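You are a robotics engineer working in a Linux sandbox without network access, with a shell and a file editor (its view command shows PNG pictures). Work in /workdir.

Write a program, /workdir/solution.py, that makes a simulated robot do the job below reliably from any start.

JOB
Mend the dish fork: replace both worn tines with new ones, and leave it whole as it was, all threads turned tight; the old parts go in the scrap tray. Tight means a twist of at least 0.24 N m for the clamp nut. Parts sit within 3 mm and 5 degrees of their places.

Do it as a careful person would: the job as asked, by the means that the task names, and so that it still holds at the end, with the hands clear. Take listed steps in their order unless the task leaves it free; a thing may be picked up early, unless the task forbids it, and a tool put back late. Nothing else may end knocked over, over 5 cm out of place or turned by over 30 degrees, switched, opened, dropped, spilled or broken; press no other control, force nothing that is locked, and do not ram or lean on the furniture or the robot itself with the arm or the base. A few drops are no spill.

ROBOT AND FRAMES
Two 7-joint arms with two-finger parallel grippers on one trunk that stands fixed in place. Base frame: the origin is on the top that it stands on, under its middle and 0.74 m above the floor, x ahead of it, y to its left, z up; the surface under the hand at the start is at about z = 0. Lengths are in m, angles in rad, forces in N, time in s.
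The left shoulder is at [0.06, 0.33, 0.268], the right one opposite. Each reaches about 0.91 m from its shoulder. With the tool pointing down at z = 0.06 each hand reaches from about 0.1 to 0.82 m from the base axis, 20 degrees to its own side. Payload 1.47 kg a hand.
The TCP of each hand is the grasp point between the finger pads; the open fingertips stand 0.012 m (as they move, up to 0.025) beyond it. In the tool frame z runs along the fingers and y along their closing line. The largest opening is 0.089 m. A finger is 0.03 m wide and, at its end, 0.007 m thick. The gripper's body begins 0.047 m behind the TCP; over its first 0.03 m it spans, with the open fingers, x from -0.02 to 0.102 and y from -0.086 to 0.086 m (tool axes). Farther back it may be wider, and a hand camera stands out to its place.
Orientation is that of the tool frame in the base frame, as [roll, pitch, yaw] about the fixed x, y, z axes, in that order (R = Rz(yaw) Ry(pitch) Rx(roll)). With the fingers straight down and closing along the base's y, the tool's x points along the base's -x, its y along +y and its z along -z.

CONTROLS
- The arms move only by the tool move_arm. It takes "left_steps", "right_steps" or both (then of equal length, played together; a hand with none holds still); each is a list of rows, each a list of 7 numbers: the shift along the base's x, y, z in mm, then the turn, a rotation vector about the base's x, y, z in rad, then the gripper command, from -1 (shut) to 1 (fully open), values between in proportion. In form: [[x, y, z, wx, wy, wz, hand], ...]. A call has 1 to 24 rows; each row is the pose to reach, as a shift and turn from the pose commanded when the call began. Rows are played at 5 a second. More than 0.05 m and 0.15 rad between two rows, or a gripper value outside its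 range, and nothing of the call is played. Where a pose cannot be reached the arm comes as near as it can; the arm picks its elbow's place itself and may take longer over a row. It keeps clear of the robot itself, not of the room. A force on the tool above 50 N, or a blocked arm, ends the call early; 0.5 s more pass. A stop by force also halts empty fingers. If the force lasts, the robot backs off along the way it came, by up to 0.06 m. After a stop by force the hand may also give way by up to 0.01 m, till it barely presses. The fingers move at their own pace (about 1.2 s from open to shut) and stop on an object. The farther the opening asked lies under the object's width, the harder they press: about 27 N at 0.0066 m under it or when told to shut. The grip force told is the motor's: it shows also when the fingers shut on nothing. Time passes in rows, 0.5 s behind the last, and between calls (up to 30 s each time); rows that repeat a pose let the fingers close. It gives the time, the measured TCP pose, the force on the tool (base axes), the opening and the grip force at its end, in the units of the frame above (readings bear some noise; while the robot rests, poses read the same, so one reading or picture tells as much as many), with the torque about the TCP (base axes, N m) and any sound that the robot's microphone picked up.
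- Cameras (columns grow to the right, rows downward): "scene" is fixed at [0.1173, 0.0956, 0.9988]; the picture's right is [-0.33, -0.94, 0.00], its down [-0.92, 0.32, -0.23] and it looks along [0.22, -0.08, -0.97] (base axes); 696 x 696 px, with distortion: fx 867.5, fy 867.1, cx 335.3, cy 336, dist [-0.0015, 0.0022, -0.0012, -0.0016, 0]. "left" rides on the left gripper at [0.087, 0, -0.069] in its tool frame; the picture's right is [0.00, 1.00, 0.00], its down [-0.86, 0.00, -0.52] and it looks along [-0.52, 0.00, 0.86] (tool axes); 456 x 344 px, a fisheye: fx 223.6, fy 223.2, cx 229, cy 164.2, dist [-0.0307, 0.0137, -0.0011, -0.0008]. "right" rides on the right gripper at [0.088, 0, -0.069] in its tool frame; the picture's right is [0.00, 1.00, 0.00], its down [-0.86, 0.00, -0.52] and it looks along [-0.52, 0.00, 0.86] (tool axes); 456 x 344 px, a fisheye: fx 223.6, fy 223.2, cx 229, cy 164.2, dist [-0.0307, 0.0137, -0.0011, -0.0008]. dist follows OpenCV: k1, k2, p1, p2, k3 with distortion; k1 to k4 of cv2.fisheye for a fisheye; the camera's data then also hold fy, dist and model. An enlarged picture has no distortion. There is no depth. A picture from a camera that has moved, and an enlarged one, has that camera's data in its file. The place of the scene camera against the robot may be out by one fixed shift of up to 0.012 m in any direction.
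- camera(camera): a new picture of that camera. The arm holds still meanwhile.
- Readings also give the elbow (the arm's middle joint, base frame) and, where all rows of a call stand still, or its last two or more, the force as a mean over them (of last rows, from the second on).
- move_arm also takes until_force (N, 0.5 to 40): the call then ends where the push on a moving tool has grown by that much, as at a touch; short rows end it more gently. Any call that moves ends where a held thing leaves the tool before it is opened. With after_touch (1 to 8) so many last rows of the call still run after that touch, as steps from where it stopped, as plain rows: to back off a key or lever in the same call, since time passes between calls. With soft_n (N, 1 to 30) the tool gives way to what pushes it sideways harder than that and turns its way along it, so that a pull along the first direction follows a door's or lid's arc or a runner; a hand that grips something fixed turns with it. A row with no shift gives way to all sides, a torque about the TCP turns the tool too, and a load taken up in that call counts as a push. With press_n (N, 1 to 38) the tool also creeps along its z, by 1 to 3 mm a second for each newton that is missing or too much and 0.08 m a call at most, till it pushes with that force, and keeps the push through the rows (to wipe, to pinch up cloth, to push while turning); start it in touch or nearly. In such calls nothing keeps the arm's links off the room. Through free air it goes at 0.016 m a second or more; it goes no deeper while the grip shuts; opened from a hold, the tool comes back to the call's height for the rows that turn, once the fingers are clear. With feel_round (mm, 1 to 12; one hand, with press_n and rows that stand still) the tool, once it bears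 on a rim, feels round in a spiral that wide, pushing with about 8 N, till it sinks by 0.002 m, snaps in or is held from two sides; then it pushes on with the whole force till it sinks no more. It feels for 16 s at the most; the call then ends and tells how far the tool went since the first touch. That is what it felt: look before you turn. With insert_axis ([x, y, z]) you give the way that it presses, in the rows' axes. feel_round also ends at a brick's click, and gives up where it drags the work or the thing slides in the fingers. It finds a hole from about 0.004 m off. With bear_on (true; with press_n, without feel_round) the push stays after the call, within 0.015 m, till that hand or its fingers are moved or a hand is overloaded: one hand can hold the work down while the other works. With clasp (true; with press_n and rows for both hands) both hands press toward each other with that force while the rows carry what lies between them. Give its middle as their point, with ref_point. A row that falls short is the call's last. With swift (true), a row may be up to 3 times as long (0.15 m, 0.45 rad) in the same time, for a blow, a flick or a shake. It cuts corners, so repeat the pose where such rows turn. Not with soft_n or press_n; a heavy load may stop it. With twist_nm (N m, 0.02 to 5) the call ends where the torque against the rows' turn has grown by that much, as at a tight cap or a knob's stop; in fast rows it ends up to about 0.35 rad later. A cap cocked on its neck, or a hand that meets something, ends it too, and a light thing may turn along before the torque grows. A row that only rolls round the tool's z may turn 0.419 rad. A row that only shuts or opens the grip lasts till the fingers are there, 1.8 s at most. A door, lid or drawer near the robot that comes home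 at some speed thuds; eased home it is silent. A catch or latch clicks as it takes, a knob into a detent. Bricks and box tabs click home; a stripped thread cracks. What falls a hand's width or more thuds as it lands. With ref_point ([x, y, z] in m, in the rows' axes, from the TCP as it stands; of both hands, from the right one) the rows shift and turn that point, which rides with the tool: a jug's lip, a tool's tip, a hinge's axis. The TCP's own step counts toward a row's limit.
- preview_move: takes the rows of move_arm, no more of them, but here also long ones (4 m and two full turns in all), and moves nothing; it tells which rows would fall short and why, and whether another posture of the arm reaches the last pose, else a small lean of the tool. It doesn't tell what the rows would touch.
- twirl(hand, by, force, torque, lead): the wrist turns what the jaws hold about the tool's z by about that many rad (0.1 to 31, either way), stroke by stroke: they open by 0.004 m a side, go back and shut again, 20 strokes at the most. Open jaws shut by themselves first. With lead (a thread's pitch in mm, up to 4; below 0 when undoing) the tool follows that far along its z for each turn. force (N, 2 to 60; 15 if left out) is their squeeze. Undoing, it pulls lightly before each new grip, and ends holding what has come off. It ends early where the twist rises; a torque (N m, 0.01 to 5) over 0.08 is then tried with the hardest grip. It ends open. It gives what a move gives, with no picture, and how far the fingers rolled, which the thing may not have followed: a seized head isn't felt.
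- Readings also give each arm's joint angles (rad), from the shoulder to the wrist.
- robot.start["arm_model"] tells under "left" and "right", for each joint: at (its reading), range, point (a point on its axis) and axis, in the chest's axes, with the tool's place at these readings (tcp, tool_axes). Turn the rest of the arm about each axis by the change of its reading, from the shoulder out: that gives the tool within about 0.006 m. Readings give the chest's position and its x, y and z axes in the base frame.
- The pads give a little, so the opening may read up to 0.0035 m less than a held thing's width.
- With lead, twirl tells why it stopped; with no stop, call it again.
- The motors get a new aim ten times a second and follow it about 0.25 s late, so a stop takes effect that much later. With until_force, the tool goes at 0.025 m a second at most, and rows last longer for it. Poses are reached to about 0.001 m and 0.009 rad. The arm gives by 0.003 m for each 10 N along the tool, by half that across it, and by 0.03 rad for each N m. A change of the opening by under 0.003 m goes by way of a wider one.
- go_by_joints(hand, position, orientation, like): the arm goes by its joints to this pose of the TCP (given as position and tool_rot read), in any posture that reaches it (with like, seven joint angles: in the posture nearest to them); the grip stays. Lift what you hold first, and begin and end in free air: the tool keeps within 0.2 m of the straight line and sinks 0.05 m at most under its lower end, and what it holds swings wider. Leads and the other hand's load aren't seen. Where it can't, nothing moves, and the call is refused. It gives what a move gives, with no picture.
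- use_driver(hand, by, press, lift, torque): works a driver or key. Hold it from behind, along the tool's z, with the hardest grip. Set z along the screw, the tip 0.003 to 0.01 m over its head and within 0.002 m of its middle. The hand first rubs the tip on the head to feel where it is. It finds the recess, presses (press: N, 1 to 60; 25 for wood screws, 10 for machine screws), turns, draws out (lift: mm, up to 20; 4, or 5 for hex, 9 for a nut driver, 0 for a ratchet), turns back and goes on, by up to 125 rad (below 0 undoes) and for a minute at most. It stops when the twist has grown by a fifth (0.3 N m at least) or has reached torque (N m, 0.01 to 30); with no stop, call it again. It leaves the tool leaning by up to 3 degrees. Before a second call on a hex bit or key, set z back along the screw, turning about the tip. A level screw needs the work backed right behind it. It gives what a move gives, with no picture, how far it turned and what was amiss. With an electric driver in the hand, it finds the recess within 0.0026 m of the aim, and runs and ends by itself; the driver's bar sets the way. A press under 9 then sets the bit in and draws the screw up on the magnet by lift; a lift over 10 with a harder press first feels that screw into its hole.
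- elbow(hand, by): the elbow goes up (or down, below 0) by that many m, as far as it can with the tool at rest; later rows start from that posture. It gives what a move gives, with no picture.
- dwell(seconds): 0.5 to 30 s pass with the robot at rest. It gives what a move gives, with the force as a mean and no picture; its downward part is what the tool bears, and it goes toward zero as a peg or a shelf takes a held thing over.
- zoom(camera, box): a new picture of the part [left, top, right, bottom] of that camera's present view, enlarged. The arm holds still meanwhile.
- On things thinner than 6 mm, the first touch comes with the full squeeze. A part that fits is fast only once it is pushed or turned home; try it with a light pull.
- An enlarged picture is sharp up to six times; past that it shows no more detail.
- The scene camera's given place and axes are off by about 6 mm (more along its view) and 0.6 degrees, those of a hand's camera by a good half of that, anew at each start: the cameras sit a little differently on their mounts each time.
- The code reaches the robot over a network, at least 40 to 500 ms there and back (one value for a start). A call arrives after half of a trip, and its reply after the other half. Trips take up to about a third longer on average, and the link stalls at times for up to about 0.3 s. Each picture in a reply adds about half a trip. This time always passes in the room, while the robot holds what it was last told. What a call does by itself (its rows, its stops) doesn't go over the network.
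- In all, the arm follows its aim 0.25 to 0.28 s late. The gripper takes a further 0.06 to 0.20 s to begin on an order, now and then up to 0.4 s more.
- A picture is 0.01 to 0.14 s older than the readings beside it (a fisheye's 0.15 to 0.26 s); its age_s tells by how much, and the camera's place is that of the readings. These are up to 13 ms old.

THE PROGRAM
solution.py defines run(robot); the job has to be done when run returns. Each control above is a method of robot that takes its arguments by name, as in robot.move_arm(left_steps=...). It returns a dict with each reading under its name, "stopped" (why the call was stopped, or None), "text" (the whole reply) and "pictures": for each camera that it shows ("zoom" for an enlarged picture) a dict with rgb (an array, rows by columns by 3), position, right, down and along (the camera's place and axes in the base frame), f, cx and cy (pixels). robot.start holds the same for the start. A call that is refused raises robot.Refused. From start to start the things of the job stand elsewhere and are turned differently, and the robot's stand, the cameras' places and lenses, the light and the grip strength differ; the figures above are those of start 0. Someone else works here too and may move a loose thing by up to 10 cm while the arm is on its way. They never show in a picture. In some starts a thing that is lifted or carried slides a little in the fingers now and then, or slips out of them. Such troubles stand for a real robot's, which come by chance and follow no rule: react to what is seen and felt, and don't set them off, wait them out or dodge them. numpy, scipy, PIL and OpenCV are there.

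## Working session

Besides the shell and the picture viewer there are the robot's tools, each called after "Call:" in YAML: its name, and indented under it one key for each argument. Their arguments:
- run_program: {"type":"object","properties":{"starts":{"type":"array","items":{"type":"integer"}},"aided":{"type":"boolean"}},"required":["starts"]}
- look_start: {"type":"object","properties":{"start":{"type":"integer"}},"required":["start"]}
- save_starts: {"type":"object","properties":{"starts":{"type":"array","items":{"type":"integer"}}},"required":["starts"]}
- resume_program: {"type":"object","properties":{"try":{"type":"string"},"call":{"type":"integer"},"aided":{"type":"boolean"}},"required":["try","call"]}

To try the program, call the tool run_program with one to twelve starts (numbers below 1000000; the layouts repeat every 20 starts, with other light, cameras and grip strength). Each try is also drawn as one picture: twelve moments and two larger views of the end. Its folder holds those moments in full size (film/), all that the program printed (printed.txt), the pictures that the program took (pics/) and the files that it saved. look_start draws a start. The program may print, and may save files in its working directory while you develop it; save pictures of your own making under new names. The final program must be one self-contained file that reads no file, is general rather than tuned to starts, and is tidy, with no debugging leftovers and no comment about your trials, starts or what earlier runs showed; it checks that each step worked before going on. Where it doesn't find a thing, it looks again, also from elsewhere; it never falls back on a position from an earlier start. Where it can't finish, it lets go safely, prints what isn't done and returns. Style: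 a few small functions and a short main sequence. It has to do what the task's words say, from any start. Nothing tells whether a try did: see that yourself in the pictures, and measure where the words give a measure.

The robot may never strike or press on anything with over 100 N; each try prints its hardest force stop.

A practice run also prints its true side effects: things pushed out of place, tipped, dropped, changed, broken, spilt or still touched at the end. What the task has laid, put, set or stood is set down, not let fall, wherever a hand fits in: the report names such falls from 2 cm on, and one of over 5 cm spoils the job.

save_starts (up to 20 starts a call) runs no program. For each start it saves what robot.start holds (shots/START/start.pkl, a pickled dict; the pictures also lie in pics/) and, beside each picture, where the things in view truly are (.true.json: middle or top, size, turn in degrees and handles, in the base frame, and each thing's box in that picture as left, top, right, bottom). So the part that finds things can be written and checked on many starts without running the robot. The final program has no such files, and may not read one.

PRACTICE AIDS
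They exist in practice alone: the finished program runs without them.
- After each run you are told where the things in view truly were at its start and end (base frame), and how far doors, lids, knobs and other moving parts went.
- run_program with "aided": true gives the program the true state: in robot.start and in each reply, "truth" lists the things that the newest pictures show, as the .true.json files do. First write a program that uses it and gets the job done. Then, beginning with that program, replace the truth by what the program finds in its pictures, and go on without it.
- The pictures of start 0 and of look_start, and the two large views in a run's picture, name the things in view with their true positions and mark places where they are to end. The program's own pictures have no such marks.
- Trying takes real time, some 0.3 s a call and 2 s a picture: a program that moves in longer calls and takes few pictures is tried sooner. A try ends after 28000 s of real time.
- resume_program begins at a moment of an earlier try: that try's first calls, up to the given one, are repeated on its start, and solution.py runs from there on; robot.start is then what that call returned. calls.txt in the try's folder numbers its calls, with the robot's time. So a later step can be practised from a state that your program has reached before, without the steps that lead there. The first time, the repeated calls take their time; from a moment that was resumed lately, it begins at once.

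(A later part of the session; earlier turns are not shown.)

```bash
cd /workdir && sed -n 860,1302p dev/main.py
```

```text
        self.hand, self.spare = Hand(robot, "left"), Hand(robot, "right")
        self.fork, self.room, self.parts, self.bad_places = None, None, [], []

    def solids(self, but=None):
        return [(self.fork, STAND)] + [(part.pose, part.shape.boxes) for part in self.parts
                                       if part is not but and part is not self.hand.held]

    # ---- finding

    def overlook(self, point, count=4, height=SURVEY_Z):
        """Takes the camera over a point on the table, to one side of it after another."""
        hand, tools, stands = self.hand, [], grid(np.arange(160, 421, 20), np.arange(-300, 900, 20))
        own, other = (np.hypot(*(stands - arm.shoulder).T) for arm in (hand, self.spare))
        stands = stands[(own > 260) & (own < 600) & (other > 260)]
        for turn in np.pi * np.array([0, 0.5, 1, -0.5, 0.25, -0.75, -0.25, 0.75]):
            tool = pose(*point[:2], height, hand.bearing(pose(*point)) + np.pi / 2 + turn) \
                @ pose(20 - 0.45 * height) @ DOWN
            tool[:2, 3] = stands[np.hypot(*(stands - tool[:2, 3]).T).argmin()]
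            tools.append(tool)
        for tool in [tool for tool in tools if hand.reaches(tool)][:count]:
            hand.travel(tool, None if hand.held else WIDE_OPEN)
            yield hand

    def glimpse_fork(self, view):
        """The fork's rough pose from its two worn tines and the hood at one end of them."""
        bars = Shape(tine_edges(), [TINE_BAR], box(0, 170, -10, 10, 0, 12), "tan")
        found = [bar @ pose(85) for bar in spot([view], bars, (300, 0), 600, SEAT_Z)]
        for a, b in itertools.combinations(found, 2):
            along, across = apply(inv(a), b[:3, 3])[:2]
            if abs(abs(across) - 2 * TINE_Y) < 10 and abs(along) < 60:
                middle = a @ pose(along / 2, across / 2, -SEAT_Z)
                ends = [middle @ pose(yaw=yaw) @ pose(-114) for yaw in (0, np.pi)]
                white = [view.colours(level_grid(end[:, 3], 24, FORK_TOP, 3.0))["white"].mean() for end in ends]
                if max(white) > 0.3:
                    return ends[int(np.argmax(white))]
        return None

    def find_fork(self):
        later = (hand.look() for y in (0, 300, -300) for hand in self.overlook((300, y), 2))
        for view in itertools.chain([self.hand.first_view, self.spare.first_view], later):
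            self.fork = self.glimpse_fork(view)
            if self.fork is not None:
                return
        raise Trouble("the fork was not found")

    def measure_fork(self):
        """Looks at the fork from all round: gives its exact pose and the camera's true mounting."""
        hand, shape, views, guesses = self.hand, whole_fork(), [], []
        for yaw, x, z in ((0, 10, 190), (-np.pi / 2, -30, 215), (-np.pi / 2, 110, 215),
                          (np.pi / 2, -30, 215), (np.pi / 2, 110, 215), (np.pi, 30, 175)):
            tool = self.fork @ pose(x, 0, z, yaw) @ pose(-30) @ DOWN
            if hand.reaches(tool):
                hand.travel(tool, WIDE_OPEN)
                views.append(hand.look(apply(self.fork, box_points(shape.outer, 40.0))))
                spread = (10, 10, 0, 0, 0, 0.02) if guesses else (24, 14, 0, 0, 0, 0.07)
                self.fork = locate(views[-1], shape, self.fork, self.fork, spread)[0]
                guesses.append(locate(views[-1], shape, self.fork, self.fork, (6, 6, 9, 0, 0, 0.012))[0])
        self.fork, share = solve_mount(views, guesses, shape)
        if len(views) < 3 or share < 0.45:
            raise Trouble("the fork could not be measured")

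    def survey(self):
        """Finds the new tines and the tray, and maps the free table."""
        centre, views = apply(self.fork, (90, 0, 0)), []
        for hand in itertools.chain(self.overlook(centre), self.overlook(apply(self.fork, (300, 0, 0)))):
            views.append(hand.look())
            tines, trays = spot(views, NEW_TINE, centre, 390, 0), spot(views, TRAY, centre, 600, 0)
            if len(views) >= 3 and len(tines) >= 2 and trays:
                self.map_table(views, [(trays[0], [TRAY_BOX])] + [(placed, [TINE_BOX]) for placed in tines[:2]])
                return tines[:2], trays[0]
        raise Trouble("the new tines or the scrap tray were not found")

    def map_table(self, views, loose):
        """Makes room(points): the distance from all that is foreign to the job, taken to rise steeply."""
        cell = 4.0
        points = level_grid(self.fork[:, 3], 560, 0, cell)
        known = clearance(points.reshape(-1, 3), [(self.fork, [box(-100, 200, -72, 72, 0, 9)]), *loose]) < 20
        clear = np.any([view.colours(points)["table"] for view in views], 0) | known.reshape(points.shape[:2])
        room = cell * (distance_transform_edt(clear) - distance_transform_edt(~clear))
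        self.room = lambda places: 0.3 * places[:, 2] + map_coordinates(
            room, (places - points[0, 0])[:, :2].T / cell, order=0, cval=-99)

    def inspect(self, part, spread):
        """Looks closely at where the part should lie; tells whether it is there."""
        view, pivot = self.hand.look(part.corners(14)), pose(*part.middle, heading(part.pose))
        shape, solids, guesses = part.shape, self.solids(part), [part.pose]
        if len(shape.twins) == 1:
            guesses.append(pivot @ pose(yaw=np.pi) @ inv(pivot) @ part.pose)
        placed, share = max((locate(view, shape, guess, pivot, spread, solids) for guess in guesses), key=lambda fit:
                            align([view], shape, fit[0], (1.0, 0.7, 0.5), pivot, (2, 2, 2, 0, 0, 0.02), solids)[1])
        part.lost = share < 0.55
        part.pose = part.pose if part.lost else placed
        return not part.lost

    def scan(self, part, last, margin, wrong=()):
        """Rough poses of a part within margin of last, and the views from all sides that gave them."""
        shape, barred = part.shape, self.solids(part) + list(wrong)
        bounds = box(*np.ravel(shape.outer.T + [-margin, margin]))
        area = np.clip(apply(last, box_points(bounds, 30.0)), [-np.inf, -np.inf, 0], [np.inf, np.inf, 60])
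        views = [hand.look(area) for hand in self.overlook(apply(last, shape.middle), 4, 210)]
        return views, hunt(views, shape, last, np.ptp(bounds, axis=0).max() / 2,
                           lambda points: (clearance(points, barred) == 0) | (self.room(points * [1, 1, 0]) < -12))

    def search(self, part):
        """Looks for a part that has fallen or been moved: where it last was, then ever wider around."""
        wrong = []
        wide = (self.scan(part, pose(x, y) @ part.pose, 150, wrong)[1][0]
                for x, y in ((0, 0), (0, 0), (0, 200), (0, -200), (0, 0), (-150, 0), (150, 0)))
        for guess in itertools.chain([part.pose], wide):
            views, rough = self.scan(part, guess, 35)
            placed, share = best_fit(views, part.shape, [guess, *rough[:10]], self.solids(part))
            if share > 0.63:
                part.found_at(placed)
                self.hand.skyline = max(FORK_TOP, part.corners(0)[:, 2].max())
                return
            wrong.append((placed, [part.shape.outer]))
        raise Lost(f"the {part.name} was not found")

    # ---- planning

    def room_for(self, tool, opening, part):
        """Whether the arm can hold the open gripper there without touching anything but the part."""
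        points = apply(tool, gripper_points(opening))
        return (self.hand.reaches(tool) and points[:, 2].min() > 0.5 and self.room(points).min() > 2
                and clearance(points, self.solids(part)).min() > 1.5
                and (tool[2, 2] < -0.98 or self.hand.can_lean(tool)))

    def usable(self, part, placed, grasps):
        if len(part.shape.twins) > 1:
            grasps = sorted(grasps, key=lambda grasp: self.hand.wrist_turn(placed @ grasp.tool))
        for grasp in grasps:
            after = None if grasp.lay is None else apply(grasp.lay @ grasp.tool, gripper_points(grasp.width))
            if (after is None or after[:, 2].min() > 0.5) and self.room_for(placed @ grasp.tool, grasp.opening, part):
                yield grasp

    def grasps_for(self, part):
        return (grasp for way in part.ways(part.pose) for grasp in self.usable(part, part.pose, way))

    def choose_grasp(self, part):
        """The best grasp that there is room for, or the next one after each miss."""
        grasps = list(itertools.islice(self.grasps_for(part), part.misses + 1))
        if not grasps:
            raise Trouble(f"no room to grasp the {part.name}")
        return grasps[-1]

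    def tool_for(self, part, goal):
        """A tool pose within reach that brings the held part to goal."""
        tools = [goal @ twin @ inv(part.in_hand) for twin in part.shape.twins if twin[2, 2] * goal[2, 2] > 0.99]
        return next((tool for tool in tools if self.hand.reaches(tool)), goal @ inv(part.in_hand))

    def free_place(self, part, lay, tools):
        """A clear spot near the fork where the held part can lie as in lay and be taken on from.

        tools(goal) gives the poses of the tool that need room when it is set down at goal.
        """
        flat = part.shape.lying(face_up(lay))
        outline, onward = apply(flat, box_points(part.shape.outer, 15.0)) * [1, 1, 0], part.ways(flat)[0]
        things = [(self.fork, STAND), *self.bad_places] + [
            (other.pose, [other.shape.outer]) for other in self.parts if other is not part]
        shifts, turns = grid(*[np.arange(-300, 301, 20)] * 2), np.pi / 4 * np.array([0, 2, -2, 4, 1, -1, 3, -3])
        for (gap, leeway), turn in itertools.product(((38, 0), (24, 0), (24, 50), (15, 130)), turns):
            places = []
            for place in (pose(x, y) @ self.fork @ pose(yaw=turn) for x, y in shifts):
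                room, radius = self.room(apply(place, outline)).min(), self.hand.radius(place)
                if (room > gap - 10 and 275 < radius < 570 + leeway and apart(place, pose()) > 155
                        and self.spare.radius(place) > 230 - leeway):
                    places.append((apart(place, self.fork) - 2.5 * min(room, 95) + 2 * max(radius, 520), place))
            for _, place in sorted(places, key=lambda pair: pair[0]):
                if (clearance(apply(place, outline + [0, 0, 3]), things).min() > gap
                        and all(self.room_for(tool, part.grasp.opening, part) for tool in tools(place @ lay))
                        and any(self.usable(part, place @ flat, onward))):
                    return place @ lay
        raise Trouble(f"no room to set down the {part.name}")

    # ---- handling

    def persist(self, step, *args):
        """Does a step; after a mishap the hand gets clear and the step begins anew."""
        for attempt in range(TRIES):
            try:
                if attempt:
                    self.hand.get_clear()
                return step(*args)
            except Trouble as trouble:
                if attempt == TRIES - 1 or isinstance(trouble, Lost):
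                    raise

    def make_way(self, part):
        """Moves the nearest part that lies loose on the table away from one that it crowds."""
        gaps = {other: clearance(part.corners(0), [(other.pose, [other.shape.outer])]).min()
                for other in self.parts if other is not part and other.grasps and abs(other.pose[2, 3]) < 1}
        other = min(gaps, key=gaps.get, default=None)
        if other and gaps[other] < 35 and any(self.grasps_for(other)):
            self.set_aside(other)

    def approach(self, part):
        """Hovers over the part's grasp until it is seen to lie right there."""
        for _ in range(4):
            if part.lost:
                self.search(part)
            if not any(self.grasps_for(part)):
                self.make_way(part)
            grasp, before = self.choose_grasp(part), part.middle
            self.hand.travel(part.pose @ grasp.tool @ pose(z=-HOVER), grasp.opening)
            if self.inspect(part, (8, 8, 0, 0, 0, yaw_spread(part))) and np.linalg.norm(part.middle - before) < 12:
                return self.choose_grasp(part)
        raise Trouble(f"the {part.name} could not be pinned down")

    def close_on(self, part, grasp):
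        hand, tool = self.hand, part.pose @ grasp.tool
        hand.travel(tool @ pose(z=-HOVER), grasp.opening)
        hand.settle(tool @ pose(z=-20 if grasp.lay is None else -40), within=0.7)
        way = difference(tool, hand.tool)[:3] @ tool[:3, 2]
        hand.play(hand.path(hand.aim @ pose(z=way), 4.0), until_force=5)
        if apply(inv(tool), hand.tool[:3, 3])[2] < -2.5:
            raise Trouble(f"the fingers met something on the way to the {part.name}")
        hand.set_fingers(0)
        if not hand.grips(grasp.width):
            hand.set_fingers(grasp.opening)
            raise Trouble(f"the fingers missed the {part.name}")
        hand.held, part.grasp, part.in_hand = part, grasp, inv(hand.tool) @ part.pose

    def grab(self, part):
        """Takes the part as it lies and eases it up off its seat."""
        try:
            self.close_on(part, self.approach(part))
        except Trouble:
            part.misses, part.lost = part.misses + 1, True
            raise
        part.misses, self.hand.skyline = 0, FORK_TOP
        self.hand.rise(self.hand.aim[2, 3] + 28, stride=4.0)

    def pick(self, part):
        """Takes the part upright into the hand; one that has toppled is first stood up on the table."""
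        for _ in range(5):
            if self.hand.held is not part:
                self.grab(part)
            if part.grasp.lay is None:
                return
            self.put_down(part)
        raise Trouble(f"the {part.name} could not be stood up")

    def measure_held(self, part):
        """Sees how the part now lies between the fingers: slid, and perhaps tilted as well."""
        hand = self.hand
        guess, pivot = hand.tool @ part.in_hand, hand.tool @ pose(z=fingertip(part.grasp.width) - 6)
        view = hand.look(part.corners(14, guess))
        turn = np.pi / 12 if part.shape is NUT else 0.012
        level, tilted = (locate(view, part.shape, guess, pivot, (10, 1, 6, 0.07 * tilt, tilt, turn))
                         for tilt in (0.0, 0.15))
        placed, share = tilted if tilted[1] > level[1] + 0.05 else level
        if share > 0.5:
            part.in_hand = inv(hand.tool) @ placed

    def line_up(self, part, goal, entry):
        """Carries the held part over goal, to just above the height entry; gives the tool's pose at goal.

        After repeated misses it aims a little to one side after another.
        """
        self.hand.travel(self.tool_for(part, pose(z=entry + 22) @ goal))
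        self.measure_held(part)
        beside = pose(yaw=2.4 * part.misses)[:2, 0] * 0.5 * (part.misses > 1)
        tool = self.tool_for(part, pose(*beside) @ goal)
        self.hand.settle(pose(z=entry + 3) @ tool, part.in_hand[:3, 3])
        return tool

    def set_down(self, part, goal, entry, push=0.0, slack=2.5):
        """Lowers the held part to goal; with push, it feels for its way in and is pressed home."""
        hand, tool = self.hand, self.line_up(part, goal, entry)
        hand.lower(tool[2, 3] - 3)
        if push:
            feel = {"feel_round": 3} if hand.tool[2, 3] > tool[2, 3] + slack else {}
            hand.play([hand.aim] * 8, press_n=push, **feel)
        short = hand.tool[2, 3] - tool[2, 3]
        part.misses = part.misses + 1 if short > slack else 0
        if short > slack:
            raise Trouble(f"the {part.name} stopped {short:.0f} mm short of its place")
        part.pose = pose(z=max(short - 2, 0)) @ tool @ part.in_hand

    def release(self, part):
        """Lets go of the part and looks at how it lies."""
        self.hand.let_go(part.grasp.opening)
        if not self.inspect(part, (4, 4, 0, 0, 0, yaw_spread(part))):
            self.search(part)

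    def turn_over(self, part):
        """Stands a tine that is held by one end on its other end, and draws it down flat, right side up."""
        hand, length, tip = self.hand, 190.0, pose(z=fingertip(part.grasp.width))
        by_lip = part.grasp.tool[0, 3] > part.shape.middle[0]
        last = pose(*part.shape.middle[:2], 3, np.pi * by_lip) @ pose(-85) @ DOWN
        arc = [last @ offset([1.35 * length * (np.cos(slope) - 1), 0, -length * np.sin(slope), 0, -0.75 * slope, 0])
               @ inv(tip) for slope in np.linspace(1.3, 0, 48)]
        goal = self.free_place(part, part.shape.lying(FACES[2]), lambda goal: [goal @ tool for tool in arc[::-9]])
        self.bad_places.append((goal, [part.shape.outer]))
        hand.travel(pose(z=25) @ goal @ arc[0])
        hand.lower(hand.aim[2, 3] - 45, force=3.0)
        higher = difference(hand.aim, goal @ arc[0])[2]
        hand.play([pose(z=higher * share) @ goal @ tool for share, tool in zip(np.linspace(1, 0, 48), arc)],
                  until_force=25)
        part.pose = goal
        hand.let_go(part.grasp.opening)
        self.search(part)

    def put_down(self, part):
        if part.grasp.end_over:
            return self.turn_over(part)
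        lay = part.shape.lying(FACES[2]) if part.grasp.lay is None else part.grasp.lay
        goal = self.free_place(part, lay, lambda goal: [self.tool_for(part, goal)])
        self.bad_places.append((goal, [part.shape.outer]))
        self.set_down(part, goal, 6, slack=5)
        self.bad_places.pop()
        return self.release(part)

    # ---- the steps of the job

    def set_aside(self, part):
        self.pick(part)
        self.put_down(part)

    def scrap(self, part, tray):
        """Lays a worn tine in the tray, whichever side of it is up; one that has fallen in is laid anew."""
        hand = self.hand
        if part.lost:
            self.search(part)
        if not lies_in(part, tray) or part.misses < 2 and any(self.grasps_for(part)):
            if hand.held is not part:
                self.grab(part)
            hand.travel(self.tool_for(part, pose(z=110) @ self.bed(part, tray)))
            if not self.inspect(tray, (16, 16, 0, 0, 0, 0.2)):
                views = [hand.look() for _ in self.overlook(tray.middle, 2)]
                tray.pose = [*spot(views, TRAY, tray.middle, 300, 0), tray.pose][0]
                raise Trouble("the scrap tray is not where it was seen")
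            self.set_down(part, self.bed(part, tray), 30, slack=13)
            self.release(part)
        if not lies_in(part, tray):
            raise Trouble(f"the {part.name} is not in the scrap tray")

    def bed(self, part, tray):
        """A place along the tray for the held tine, clear of what is in there and easy to reach."""
        lay = part.shape.lying(face_up(DOWN @ part.in_hand))
        others = [(other.pose, other.shape.boxes) for other in self.parts if other not in (part, tray)]
        beds = [(rank, tray.pose @ pose(x, side * y, 4, yaw) @ lay)
                for rank, (x, y) in enumerate(((0, 22), (10, 22), (-10, 22), (10, 13), (-10, 13), (0, 32), (0, 0)))
                for side in (1, -1) for yaw in (0, np.pi)]

        def merit(rank, bed):
            tool, gap = bed @ inv(part.in_hand), clearance(part.corners(0, bed), others).min()
            return self.hand.reaches(tool), min(gap, 14), -rank, self.hand.radius(tool)

        return max(beds, key=lambda pair: merit(*pair))[1]

    def fit(self, part, goal, entry, push=0.0):
        self.pick(part)
        self.set_down(part, goal, entry - goal[2, 3], push)
        self.release(part)
        distance, angle = part.off_place(goal)
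        if distance > 2.3 or angle > 0.06:
            raise Trouble(f"the {part.name} sits {distance:.1f} mm out of place")

    def unscrew(self, nut):
        """Turns the nut off the stud; ends with it in the fingers."""
        hand, grasp = self.hand, self.approach(nut)
        tool = pose(*self.fork[:2, 3], nut.pose[2, 3], heading(nut.pose)) @ grasp.tool
        hand.settle(pose(z=20) @ tool)
        hand.settle(tool)
        for attempt in range(5):
            if "come off" in hand.twirl(-4.9, **({"torque": 1.0} if attempt == 0 else {})):
                hand.asked, hand.held, nut.grasp, nut.in_hand = 0, nut, grasp, inv(grasp.tool)
                return
        nut.lost = True
        raise Trouble("the nut did not come off")

    def screw_on(self, nut):
        """Sets the nut over the stud, turns it tight and sees that it is down on the plate."""
        hand, seat = self.hand, self.fork @ pose(z=NUT_Z)
        if nut.lost:
            self.search(nut)
        if hand.held is not nut and nut.off_place(seat)[0] < THREAD - 1:
            self.unscrew(nut)
        self.pick(nut)
        self.set_down(nut, pose(z=THREAD) @ seat, STUD_TOP - NUT_Z - THREAD, push=8)
        hand.held, nut.pose, stopped = None, seat, ""
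        for _ in range(5):
            stopped = stopped or hand.twirl(4.9, torque=TWIST)
        hand.let_go(nut.grasp.opening)
        if not self.inspect(nut, (0, 0, 9, 0, 0, np.pi / 12)):
            raise Trouble("the nut has come off the stud")
        if "torque asked for" not in stopped or nut.off_place(seat)[0] > 2.0:
            raise Trouble("the nut did not go down tight")

    def stand_down(self):
        """Puts down whatever is held and takes the hand up and clear."""
        hand, part = self.hand, self.hand.held
        for step in (lambda: hand.held and self.put_down(part),
                     lambda: hand.held and (hand.lower(20.0), hand.let_go(part.grasp.opening)),
                     lambda: hand.rise(SURVEY_Z)):
            with contextlib.suppress(Trouble, hand.robot.Refused):
                step()


def lies_in(part, tray):
    corners = apply(inv(tray.pose), part.corners(0))
    return (abs(corners[:, :2]) < TRAY_BOX[1, :2]).all() and corners[:, 2].max() < 36


def plan(bench):
    """Looks the bench over; gives the steps of the job as (words, step, arguments)."""
    bench.persist(bench.spare.park)
    bench.find_fork()
    bench.persist(bench.measure_fork)
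    new_poses, tray_pose = bench.persist(bench.survey)
    fork = bench.fork
    seats = [fork @ pose(0, y, SEAT_Z) for y in (-TINE_Y, TINE_Y)]
    hood = Part("hood", HOOD, fork @ pose(z=HOOD_Z), upright_grasps(55, 72, 31, [0], (np.pi / 2, -np.pi / 2)))
    nut = Part("nut", NUT, fork @ pose(z=NUT_Z), upright_grasps(31, 48, 3, [0], np.arange(12) * np.pi / 6))
    plate = Part("clamp plate", PLATE, fork @ pose(z=PLATE_Z), upright_grasps(76, WIDE_OPEN, 1.5, [0], (0, np.pi)))
    worn = [tine("worn tine", WORN_TINE, seat) for seat in seats]
    new = sorted((tine("new tine", NEW_TINE, placed) for placed in new_poses),
                 key=lambda part: abs(apply(inv(fork), part.middle)[1]))
    seats.sort(key=lambda seat: -apart(seat, new[1].pose))
    tray = Part("scrap tray", TRAY, tray_pose)
    bench.parts = [hood, nut, plate, *worn, *new, tray]
    return [("take the hood off", bench.set_aside, hood),
            ("undo the nut", bench.unscrew, nut),
            ("set the nut aside", bench.set_aside, nut),
            ("take the clamp plate off", bench.set_aside, plate),
            *[("scrap a worn tine", bench.scrap, part, tray) for part in worn],
            *[("fit a new tine", bench.fit, part, seat, PIN_TOP) for part, seat in zip(new, seats)],
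            ("fit the clamp plate", bench.fit, plate, plate.pose, STUD_TOP, 8),
            ("turn the nut tight", bench.screw_on, nut),
            ("fit the hood", bench.fit, hood, hood.pose, NUT_Z + 18, 22)]


def run(robot):
    bench, steps = Bench(robot), [("mend the fork",)]
    try:
        steps = plan(bench)
        while steps:
            bench.persist(*steps[0][1:])
            steps.pop(0)
    except (Trouble, robot.Refused) as trouble:
        print(f"Stopped: {trouble}. Not done: {', '.join(step[0] for step in steps)}.")
    bench.stand_down()
```

```bash
cd /workdir && cat dev/hooks.py dev/slipper.py dev/e10.py dev/sum.sh dev/ed.py; ls runs
```

```text
# ---- development hooks
import time as _time, pickle as _pickle, traceback as _tb
import builtins as _b
_LOG = open('log.txt', 'w')
def print(*a): _b.print(*a, file=_LOG, flush=True)
np.set_printoptions(precision=2, suppress=True, linewidth=200)
_N = [0]; _T0 = _time.time(); _STATE = {'t': 0, 'truth': None}
def _ps(T): return f"({T[0,3]:.1f},{T[1,3]:.1f},{T[2,3]:.1f} yaw {np.degrees(heading(T)):.1f} up {T[2,:3]})"
def _name(shape): return next((k for k, v in globals().items() if v is shape), 'FORK')
def _draw(view, shape, placed, solids, tag):
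    im = view.picture['rgb'][:, :, ::-1].copy()
    ed = view.visible(shape, placed, solids)
    if len(ed):
        e, nn, w = view.edges_near(ed, placed, 0.5)
        px = view.pixels(apply(inv(view.camera) @ placed, ed[:, :3]))
        for a, b, c in zip(px, e, w):
            ok = np.hypot(*(a - b)) < 0.45 * view.per_mm(ed,placed) and c > 0.1
            cv2.circle(im, tuple(np.round(a * 16).astype(int).tolist()), 14, (0, 255, 0) if ok else (0, 0, 255), -1, cv2.LINE_AA, 4)
    cv2.putText(im, tag, (3, im.shape[0] - 6), 0, 0.5, (0, 255, 255), 1)
    return im
def _pack(view):
    pic = dict(view.picture); pic['rgb'] = cv2.imencode('.png', pic['rgb'])[1]
    return dict(picture=pic, gripper=view.gripper, mount=view.hand.mount, table=view.hand.table)
_locate = locate
def locate(view, shape, guess, pivot, spread, solids=(), *a, **k):
    t = _time.process_time(); placed, share = _locate(view, shape, guess, pivot, spread, solids, *a, **k)
    _N[0] += 1
    cv2.imwrite(f'fit_{_N[0]:03d}.jpg', _draw(view, shape, placed, solids, f'{_N[0]} {_name(shape)} {share:.2f}'))
    _pickle.dump(dict(_pack(view), shape=_name(shape), guess=guess, pivot=pivot, spread=spread, solids=list(solids), placed=placed, share=share, held=getattr(view.hand.held, 'name', None)), open(f'fit_{_N[0]:03d}.pkl', 'wb'))
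    print(f'  fit {_N[0]} {_name(shape)} {_ps(placed)} share {share:.2f} d {difference(placed, guess) * [1,1,1,57.3,57.3,57.3]} cpu {_time.process_time() - t:.1f}')
    return placed, share
_scan = Bench.scan; _NAME = {'HOOD': 'fork hood', 'NUT': 'clamp nut', 'PLATE': 'clamp plate', 'NEW_TINE': 'new tine', 'WORN_TINE': 'worn tine'}
def _true(part, mid):
    ts = [t for t in _STATE['truth'] or [] if t['name'] == _NAME[_name(part.shape)]]
    return min(ts, key=lambda t: np.linalg.norm(1000 * np.array(t['centre']) - mid)) if ts else None
def _scan2(self, part, last, margin, wrong=()):
    views, rough = _scan(self, part, last, margin, wrong); _N[0] += 1; _STATE['scan'] = (views, _N[0]); _STATE['shares'] = []
    cv2.imwrite(f'hunt_{_N[0]:03d}.jpg', np.hstack([_draw(v, part.shape, rough[0], self.solids(part), f'{_N[0]}') for v in views]))
    _pickle.dump(dict(views=[_pack(v) for v in views], shape=_name(part.shape), last=last, margin=margin, wrong=list(wrong), solids=self.solids(part), rough=rough[:12], truth=_STATE['truth']), open(f'hunt_{_N[0]:03d}.pkl', 'wb'))
    print(f'scan {_N[0]} {"wide" if margin > 60 else "close"} {_name(part.shape)} {apply(rough[0], part.shape.middle).round(0)}')
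    return views, rough
Bench.scan = _scan2
_refine = refine
def refine(views, shape, rough, solids):
    placed, share = _refine(views, shape, rough, solids); _STATE['shares'].append(share)
    print(f'  refine {apply(placed, shape.middle).round(0)} up {placed[2, :3]} {share:.2f}'); return placed, share
_found = Part.found_at
def _found2(self, placed):
    _found(self, placed); t = _true(self, self.middle); views, n = _STATE['scan']
    cv2.imwrite(f'hunt_{n:03d}.jpg', np.hstack([_draw(v, self.shape, self.pose, (), f'{n}') for v in views]))
    print(f'FOUND {n} {self.middle.round(0)} tilt {np.degrees(np.arccos(np.clip(self.pose[2, 2], -1, 1))):.0f} s{max(_STATE["shares"]):.2f}' + (f' true {t["tilt"]} e{np.linalg.norm(1000 * np.array(t["centre"]) - self.middle):.0f}' if t else ''))
Part.found_at = _found2
_solve = solve_mount
def solve_mount(views, *a):
    f, s = _solve(views, *a); print('  MOUNT fork', _ps(f), round(s, 2)); return f, s
_spot = spot
def spot(views, shape, *a):
    r = _spot(views, shape, *a); print('  spot', _name(shape), [_ps(p @ pose(shape.middle[0])) for p in r]); return r
class _Spy:
    def __init__(s, robot): s._r = robot; s.start = robot.start; s.Refused = robot.Refused; s.n = 0
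    def __getattr__(s, name):
        def call(**k):
            r = getattr(s._r, name)(**k); s.n += 1
            if r.get('truth'): _STATE['truth'] = r['truth']
            if 't' in r and name not in ('camera', 'zoom'):
                _STATE['t'] = r['t']; h = k.get('hand') or ('left' if 'left_steps' in k else 'right')
                ex = [(l[:60] if 'force on the tool changed' in l else l[:220]) for l in r['text'].split('\n') if not l.startswith(('left_', 'right_', 'chest', 't:', 'truth')) and 'joints allow' not in l]
                print(f"    #{s.n} {r['t']:.0f}s {name[:4]} {h[0]} {np.array(r[h+'_position'])*1000} rot {wrap(r[h+'_tool_rot'][0]-np.pi):.3f} {r[h+'_tool_rot'][1]:.3f} {r[h+'_tool_rot'][2]:.3f} o {r[h+'_opening']*1000:.1f} g {r[h+'_grasp_force']:.0f} F {r[h+'_contact_force']} Tz {r[h+'_torque'][2]} q {np.round(r[h+'_joint angles'],1).tolist()} ez {r[h+'_elbow'][2]:.2f}", {a: b for a, b in k.items() if 'steps' not in a and a != 'hand'} or '', ex or '')
            return r
        return call
def _trace(cls, name):
    f = getattr(cls, name)
    def g(self, *a, **k):
        print(f'{name} {getattr(a[0], "name", "") if a else ""} [sim {_STATE["t"]:.0f} real {_time.time() - _T0:.0f}]'); r = f(self, *a, **k)
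        if name == 'set_down': print(f'  down {a[0].name} short {(self.hand.tool @ a[0].in_hand)[2,3] - a[1][2,3]:.1f}')
        if name == 'fit': d, an = a[0].off_place(a[1]); print(f'OK {a[0].name} {d:.1f} {np.degrees(an):.1f}')
        if name == 'screw_on': print(f'OK nut z {a[0].pose[2,3]:.1f}')
        if name == 'close_on' and a[1].lay is not None: print(f'WAY {a[0].name} up {a[0].pose[2,:3].round(1)} to {a[1].lay[2,:3].round(1)} tool {self.hand.tool[2,:3].round(1)}')
        return r
    setattr(cls, name, g)
for _n in ('measure_fork', 'survey', 'close_on', 'set_down', 'search', 'unscrew', 'screw_on', 'set_aside', 'scrap', 'fit'):
    _trace(Bench, _n)
_ti = Trouble.__init__
def _tinit(self, *a):
    _ti(self, *a)
    _N[0] += 1; print('TROUBLE', _N[0], *a); _STATE['nt'] = _STATE.get('nt', 0) + 1
    if _STATE['nt'] > 30 or _time.time() - _T0 > 3600: raise RuntimeError('cut off')
    for c in ('left', 'scene'): cv2.imwrite(f'trouble_{_N[0]:03d}_{c}.jpg', _STATE['robot'].camera(camera=c)['pictures'][c]['rgb'][:, :, ::-1])
Trouble.__init__ = _tinit
_run = run
def run(robot):
    _STATE['robot'] = _Spy(robot)
    try: globals().get('_scenario', _run)(_STATE['robot'])
    except Exception: print(_tb.format_exc())
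    print(f'END sim {_STATE["t"]:.0f} real {_time.time() - _T0:.0f}')


_rng = np.random.default_rng(); _SL = {'row': None, 'n': 0, 'held': None, 'troubles': 0}
_play = Hand.play
def _slip_play(self, frames, **options):
    if self.held is not _SL['held']:
        _SL['held'] = self.held
        _SL['row'] = int(_rng.integers(2, 30)) if self.held and _SL['n'] < 5 and _rng.random() < (0.38 if self.held.grasp.lay is None else 0.1) else None
    if self.held and _SL['row'] is not None and not options and self.asked == 0:
        if _SL['row'] < min(len(frames), 22):
            k = _SL['row']; _SL['row'] = None; _SL['n'] += 1; part = self.held
            rows = [[*difference(f, self.aim).tolist(), -1.0 if i < k else min(2 * (part.grasp.width + 7) / WIDE_OPEN - 1, 1)] for i, f in enumerate((frames + [frames[-1]])[:k + 2])]
            self.read(self.robot.move_arm(left_steps=rows)); self.aim = self.tool
            self.read(self.robot.move_arm(left_steps=[[0, 0, 0, 0, 0, 0, rows[-1][-1]]] * 3))
            print('DROP', part.name, (self.tool @ part.in_hand @ pose(*part.shape.middle))[:3, 3].round(0))
            self.check_load(); return None
        _SL['row'] = max(_SL['row'] - len(frames), 0)
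    return _play(self, frames, **options)
Hand.play = _slip_play


_trace(Bench, 'turn_over')
def _scenario(robot):
    rng = np.random.default_rng(); bench = Bench(robot); steps = plan(bench); hand = bench.hand
    part = bench.parts[5]
    bench.persist(bench.pick, part)
    for mode in 'dddd':
        try:
            if mode == 'f':
                bench.approach(part); part.pose = part.pose @ pose(z=6) @ offset([0, 0, 0, np.pi, 0, 0]) @ pose(z=-6)
                gs = list(bench.usable(part, part.pose, part.ways(part.pose)[0]))
                if not gs: print('FAILED no swing grasp'); part.lost = True; bench.persist(bench.pick, part); continue
                bench.close_on(part, gs[0]); hand.rise(hand.aim[2, 3] + 28, stride=4.0); bench.persist(bench.turn_over, part)
            else:
                h = rng.uniform(70, 110); roll = offset([0, 0, 0, rng.choice([-1, 1]) * rng.uniform(0.6, 1.0), 0, 0])
                goal = bench.free_place(part, part.shape.lying(FACES[2]), lambda g: [pose(z=h) @ g @ roll @ inv(part.in_hand)])
                hand.travel(pose(z=h) @ goal @ roll @ inv(part.in_hand)); hand.held = None
                hand.set_fingers(80); part.pose = hand.tool @ part.in_hand; part.lost = True; print('DROP'); hand.rise(hand.aim[2, 3] + 30)
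            bench.persist(bench.pick, part); print('OK')
        except Trouble as t:
            print('FAILED', t); break
    bench.stand_down()
#!/bin/bash
for d in $(ls -dv /workdir/runs/$1_*); do echo -n "== $(basename $d): "; grep -hE "^(TROUBLE|END|OK|WAY|DROP|FAILED|Stopped|FOUND|scan.*wide)|crack|Error" $d/log.txt | grep -v "left the fingers" | sed -E 's/ rot .* ez [0-9.]+//; s/TROUBLE/T/; s/^scan ([0-9]+) wide.*/w\1/; s/^OK.*/ok/; s/^WAY.*/WAY/; s/FOUND/F/; s/ +/ /g; s/\[ /[/g; s/\. / /g; s/\.\]/]/g; s/-0([] ])/0\1/g; s/ the / /g; s/ of its place//; s/END sim/END/' | cut -c1-${2:-70} | tr '\n' '|' ; echo; done
P='/workdir/dev/main.py'
class Ed:
    def __enter__(s): s.s=open(P).read(); return s
    def __exit__(s,t,*a):
        if t is None: open(P,'w').write(s.s)
    def rep(s,a,b):
        assert s.s.count(a)==1,(s.s.count(a),a); s.s=s.s.replace(a,b)
    def between(s,a,b,new):
        assert s.s.count(a)==1,(s.s.count(a),a)
        i=s.s.index(a); j=s.s.index(b,i); s.s=s.s[:i]+new+s.s[j:]
002_start1
003_start0
004_start0
005_start0
006_start0
007_start0
008_start0
009_start0
010_start0
011_start0
012_start0
012_start14
012_start8
013_start0
014_start1
014_start10
014_start14
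014_start16
014_start17
014_start2
014_start3
014_start4
014_start5
014_start6
014_start7
014_start9
016_start4
016_start6
016_start7
017_start4
017_start6
018_start0
018_start14
018_start2
018_start3
018_start5
018_start7
018_start8
018_start9
019_start0
019_start10
019_start13
019_start14
019_start16
019_start2
019_start3
019_start5
019_start6
019_start7
019_start8
019_start9
020_start7
021_start0
021_start13
021_start3
021_start5
021_start7
021_start8
022_start0
022_start13
022_start17
022_start5
022_start7
022_start9
023_start0
023_start13
023_start17
023_start5
023_start7
023_start9
```

```bash
cd /workdir && dev/sum.sh 023 70; grep -n "TROUBLE\|WAY\|FOUND\|DROP\|OK\|FAILED" runs/023_start7/log.txt | cut -c1-160; cat dev/mc.py dev/hb.py dev/off.py dev/u5.py dev/u2.py
```

```text
== 023_start0: DROP|F 15 [181 -111 8] tilt 0 s0.80 true 0 e1|F 18 [178 -47 8] tilt 0 s0.88 true 0 e1|ok|DROP|F 21 [150 -4 10] tilt 90 s0.72 true 90 e0|WAY|T 24 no room to set down new tine|T 25 no room to set down new tine|T 26 no room to set down new tine|T 27 no room to set down new tine|T 28 no room to set down new tine|T 29 no room to set down new tine|T 30 no room to set down new tine|T 31 no room to set down new tine|FAILED no room to set down new tine|T 32 no room to set down new tine|END 454 real 825|
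== 023_start5: DROP|F 15 [475 -6 7] tilt 179 s0.91 true 179 e1|WAY|WAY|F 25 [311 -94 7] tilt 179 s0.94 true 179 e1|WAY|F 29 [311 -85 6] tilt 179 s0.92 true 179 e0|WAY|WAY|F 38 [176 105 8] tilt 0 s0.84 true 0 e1|ok|END 486 real 788|
== 023_start7: DROP|F 15 [149 -7 8] tilt 0 s0.93 true 0 e1|ok|DROP|F 18 [165 -83 10] tilt 90 s0.70 true 90 e1|WAY|F 25 [139 -83 9] tilt 0 s0.89 true 0 e1|ok|DROP|F 28 [171 0 6] tilt 179 s0.92 true 179 e1|WAY|WAY|T 37 left hand did not arrive (None)|T 38 left hand did not arrive (None)|T 39 left hand did not arrive (None)|T 40 left hand did not arrive (None)|T 41 left hand did not arrive (None)|T 42 left hand did not arrive (None)|T 43 left hand did not arrive (None)|T 44 left hand did not arrive (None)|FAILED left hand did not arrive (None)|T 45 left hand did not arrive (None)|END 546 real 945|
== 023_start9: DROP|F 15 [394 49 6] tilt 179 s0.87 true 179 e0|WAY|F 18 [416 -60 8] tilt 0 s0.91 true 0 e1|ok|DROP|F 21 [454 31 10] tilt 90 s0.67 true 90 e0|WAY|F 28 [174 -129 9] tilt 1 s0.95 true 0 e0|ok|DROP|F 31 [376 178 7] tilt 179 s0.89 true 179 e1|WAY|F 35 [423 237 10] tilt 90 s0.85 true 90 e1|WAY|T 38 no room to set down new tine|T 39 no room to set down new tine|T 40 no room to set down new tine|T 41 no room to set down new tine|T 42 no room to set down new tine|T 43 no room to set down new tine|T 44 no room to set down new tine|FAILED no room to set down new tine|T 45 no room to set down new tine|END 671 real 1131|
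== 023_start13: DROP|F 15 [184 5 8] tilt 0 s0.86 true 0 e1|ok|DROP|w19|F 20 [389 99 8] tilt 0 s0.88 true 0 e1|ok|DROP|F 23 [435 96 8] tilt 0 s0.69 true 179 e3|T 24 no room to grasp new tine|F 25 [434 96 6] tilt 173 s0.69 true 179 e1|T 26 no room to grasp new tine|F 27 [434 97 6] tilt 174 s0.68 true 179 e1|T 28 no room to grasp new tine|F 29 [435 97 12] tilt 2 s0.67 true 179 e6|ok|DROP|F 32 [188 41 8] tilt 0 s0.88 true 0 e1|ok|END 519 real 810|
== 023_start17: DROP|F 13 [507 65 12] tilt 89 s0.75 true 90 e2|WAY|WAY|F 26 [414 61 9] tilt 1 s0.89 true 0 e1|ok|DROP|F 29 [429 98 11] tilt 90 s0.66 true 90 e1|WAY|F 36 [180 51 9] tilt 1 s0.88 true 0 e1|ok|DROP|F 39 [421 180 7] tilt 178 s0.79 true 179 e1|WAY|F 42 [416 219 8] tilt 0 s0.82 true 0 e1|ok|DROP|F 45 [323 -58 9] tilt 1 s0.85 true 0 e0|ok|END 612 real 942|
55:DROP
75:FOUND 15 [149.  -7.   8.] tilt 0 s0.93 true 0 e1
87:OK
92:DROP
112:FOUND 18 [165. -83.  10.] tilt 90 s0.70 true 90 e1
121:WAY new tine up [ 0. -1.  0.] to [ 0.  -0.7  0.7] tool [ 0.  0. -1.]
156:FOUND 25 [139. -83.   9.] tilt 0 s0.89 true 0 e1
166:OK
171:DROP
191:FOUND 28 [171.  -0.   6.] tilt 179 s0.92 true 179 e1
202:WAY new tine up [ 0. -0. -1.] to [ 0.  0. -1.] tool [-0.  0. -1.]
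237:WAY new tine up [ 0. -0. -1.] to [ 0.  0. -1.] tool [ 0.8 -0.  -0.6]
243:TROUBLE 37 the left hand did not arrive (None)
248:TROUBLE 38 the left hand did not arrive (None)
254:TROUBLE 39 the left hand did not arrive (None)
258:TROUBLE 40 the left hand did not arrive (None)
262:TROUBLE 41 the left hand did not arrive (None)
266:TROUBLE 42 the left hand did not arrive (None)
270:TROUBLE 43 the left hand did not arrive (None)
274:TROUBLE 44 the left hand did not arrive (None)
275:FAILED the left hand did not arrive (None)
279:TROUBLE 45 the left hand did not arrive (None)
from hb import *
import time,collections
rng=np.random.default_rng(1); tot=collections.Counter()
def take(b,p):
    g=b.choose_grasp(p); p.grasp=g; p.in_hand=inv(g.tool); b.hand.held=p; return g
def put(b,p):
    if p.grasp.end_over: p.found_at(b.free_place(p,p.shape.lying(FACES[2]),lambda g:[])); b.hand.held=None; return
    goal=b.free_place(p,p.shape.lying(FACES[2]) if p.grasp.lay is None else p.grasp.lay,lambda g:[b.tool_for(p,g)]); p.found_at(b.tool_for(p,goal)@p.in_hand); b.hand.held=None
    if p.grasp.lay is not None: p.found_at(goal@inv(p.grasp.lay)@p.shape.lying(face_up(p.grasp.lay)))
Hand.can_lean=lambda s,t:True
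for run in sys.argv[2:]:
    b=bench_of('../runs/'+run); f=b.fork
    b.find_fork=b.measure_fork=b.spare.park=lambda:None; b.survey=lambda:(b.tines,b.tray)
    plan(b); hood,nut,plate,w1,w2,n1,n2,tray=b.parts; t0=time.time()
    for p in (hood,nut,plate): take(b,p); put(b,p)
    print(run,[(p.middle[:2].round().tolist(),round(b.hand.radius(p.pose))) for p in (hood,nut,plate)],'%.0fs'%(time.time()-t0),flush=True)
    for k in range(int(sys.argv[1])):
        p=[hood,nut,plate,n1][k%4]; keep=p.pose
        ups={hood:[2,0,0,1,5],nut:[2,5,0],plate:[2],n1:[2,2,1,5]}[p]
        while True:
            up=FACES[rng.choice(ups)]; s=rng.random(); c=s*p.middle[:2]+(1-s)*(apply(f,(89,0,0))[:2] if p is n1 else f[:2,3])+rng.normal(size=2)*45
            T=pose(*c,0,rng.uniform(-np.pi,np.pi) if p is not n1 else heading(f)+rng.normal()*0.5)@p.shape.lying(up); pts=apply(T,box_points(p.shape.outer,8))
            if clearance(pts,b.solids(p)+[(tray.pose,[TRAY_BOX])]).min()>1 and b.room(pts*[1,1,0]).min()>0: break
        p.found_at(T); n=0
        try:
            while take(b,p).lay is not None and n<6: put(b,p); n+=1
            tot[p.name,'ok' if n<6 else 'loop']+=1
        except Trouble as e:
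            tot[p.name,'fail']+=1; print('   ',e,'step',n,'up',face_up(p.pose),p.middle.round(),'rel',apply(inv(f),p.middle).round(),'yaw %.0f'%np.degrees(heading(T@inv(p.shape.lying(up)))),'gap %.0f'%clearance(pts,b.solids(p)).min(),flush=True)
        b.hand.held=None; p.pose=keep
print(sorted(tot.items()))
from off import *
import json,functools
class R: pass
@functools.cache
def bench_of(run):
    s=int(run.split('start')[1]); r=R(); r.start=pickle.load(open(f'/workdir/shots/{s%20}/start.pkl','rb')); b=Bench(r); b.fork=true_fork(run)
    d=pickle.load(open(sorted(glob.glob(run+'/fit_*.pkl'))[12],'rb')); b.hand.mount=d['mount']; b.hand.table=d['table']
    vs=[]
    for f in sorted(glob.glob(run+'/pics/*_left.json'))[1:9]:
        p=json.load(open(f))
        if abs(p['position'][2]-0.359)>0.01 or p.get('model')!='fisheye' or len(vs)>=3: continue
        p['rgb']=cv2.imread(f[:-4]+'png')[:,:,::-1]; v=View(p,b.hand); v.tool=given(p)@inv(given(r.start['pictures']['left']))@b.hand.first_view.tool; vs.append(v)
    c=apply(b.fork,(90,0,0)); b.tines=spot(vs,NEW_TINE,c,390,0)[:2]; b.tray=spot(vs,TRAY,c,600,0)[0]
    b.map_table(vs,[(b.tray,[TRAY_BOX])]+[(p,[TINE_BOX]) for p in b.tines]); return b
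import sys,pickle,glob,re; sys.path.insert(0,'/workdir/dev'); sys.path.insert(0,'/workdir/tmp')
import numpy as np, cv2, os
if os.environ.get('M01'):
    import m01 as M
    from m01 import *
else:
    import main as M
    from main import *
np.set_printoptions(precision=2,suppress=True,linewidth=200)
class H: pass
def given(p):
    g=np.eye(4); g[:3]=np.column_stack([p["right"],p["down"],p["along"],1000*np.asarray(p["position"])]); return g
def view_of(d,hand=None):
    p=dict(d['picture']); p['rgb']=cv2.imdecode(p['rgb'],-1)
    if hand is None:
        hand=H(); hand.table=d['table']
        hand.mount=d['mount'] if 'mount' in d else inv(d['gripper'][0])@given(p)@d['mount_error']
    hand.tool=d['gripper'][0]; hand.opening=2*d['gripper'][1][0][0,1]
    return View(p,hand)
def load(f,hand=None):
    d=pickle.load(open(f,'rb'))
    if 'views' in d:
        vs=[]
        for x in d['views']: vs.append(view_of(x,hand)); hand=vs[-1].hand
        d['views']=vs
    else: d['view']=view_of(d,hand)
    return d
def ps(T): return f"({T[0,3]:.2f},{T[1,3]:.2f},{T[2,3]:.2f} yaw {np.degrees(heading(T)):.1f} up {T[2,:3]})"
def draw(view,shape,placed,solids=(),tag='',s=2):
    im=cv2.resize(view.picture['rgb'][:,:,::-1],None,fx=s,fy=s,interpolation=cv2.INTER_CUBIC)
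    ed=view.visible(shape,placed,solids)
    if len(ed):
        e,nn,w=view.edges_near(ed,placed,0.5)
        px=view.pixels(apply(inv(view.camera)@placed,ed[:,:3]))
        for a,b,c in zip(px,e,w):
            ok=np.hypot(*(a-b))<0.45*view.per_mm(ed,placed) and c>0.1
            cv2.circle(im,tuple(np.round(((a+.5)*s-.5)*16).astype(int).tolist()),16,(0,255,0) if ok else (0,0,255),-1,cv2.LINE_AA,4)
    cv2.putText(im,tag,(3,im.shape[0]-6),0,0.6,(0,255,255),1)
    return im
FORK_Y={**dict.fromkeys((0,1,2,3,6,10,11,12,15,18,19),-100),9:-50,7:0,13:0,**dict.fromkeys((4,5,14,16),100),8:200,17:200}
def true_fork(run): return pose(296,FORK_Y[int(run.split('start')[1])%20],0,np.pi/2)
def cal_views(run):
    hand=None; vs=[]
    for f in sorted(glob.glob(run+'/fit_*.pkl'))[:14]:
        d=pickle.load(open(f,'rb'))
        if d['shape']!='FORK': break
        if d['spread'][2]==0: continue
        d=load(f,hand); hand=d['view'].hand; vs.append(d)
    return vs
from off import *
import sys
NAME = {'HOOD': 'fork hood', 'NUT': 'clamp nut', 'PLATE': 'clamp plate', 'NEW_TINE': 'new tine', 'WORN_TINE': 'worn tine'}
fs=[f for r in sys.argv[2:] for f in sorted(glob.glob(f'/workdir/runs/{r}*/hunt_*.pkl'))][int(sys.argv[1])::2]
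for f in fs:
    d=load(f)
    if d.get('margin',99)>60 or not d.get('truth'): continue
    sh=getattr(M,d['shape']); p,s=best_fit(d['views'],sh,[d['last'],*d['rough'][:10]],d['solids']); mid=apply(p,sh.middle)
    t=min((t for t in d['truth'] if t['name']==NAME[d['shape']]),key=lambda t:np.linalg.norm(1000*np.array(t['centre'])-mid))
    print(f[-20:-13].strip('t_ar'),f[-7:-4],d['shape'][:4],len(d['views']),f"s{s:.2f} {np.degrees(np.arccos(np.clip(p[2,2],-1,1))):.0f}/{t['tilt']} e{np.linalg.norm(1000*np.array(t['centre'])-mid):.0f}",end=' | ',flush=True)
from off import *
import sys
FLIP=pose(z=6)@offset([0,0,0,np.pi,0,0])@pose(z=-6)
for run in sorted(glob.glob('/workdir/runs/019_*')):
    for l in open(run+'/log.txt'):
        if not l.startswith('FOUND'): continue
        n=int(l.split()[1]); d=load(f'{run}/hunt_{n:03d}.pkl')
        if 'TINE' not in d['shape']: continue
        sh=getattr(M,d['shape']); vs=d['views']
        fits=[refine(vs,sh,f,d['solids']) for f in d['rough'][:6]]
        best=max(fits,key=lambda f:f[1])[0]
        out=[]
        for f in (best,best@FLIP):
            p,s=refine(vs,sh,f,d['solids']); a=n_=la=ln=0
            for v in vs:
                ed=v.visible(sh,p,d['solids']); e,nn,w=v.edges_near(ed,p,0.7); px=v.pixels(apply(inv(v.camera)@p,ed[:,:3]))
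                ok=(np.hypot(*(e-px).T)<0.45*v.per_mm(p[:3,3]))&(w>0.1); lip=(ed[:,0]>186)&(ed[:,2]>9)
                a+=ok.sum(); n_+=len(ok); la+=ok[lip].sum(); ln+=lip.sum()
            out.append(f'up {p[2,2]:+.2f} low {apply(p,box_points(sh.outer,np.inf))[:,2].min():5.1f} s {s:.2f} {a}/{n_} lip {la}/{ln}')
        print(run[-7:],n,l.split('true')[1].strip(),' | '.join(out),flush=True)
```

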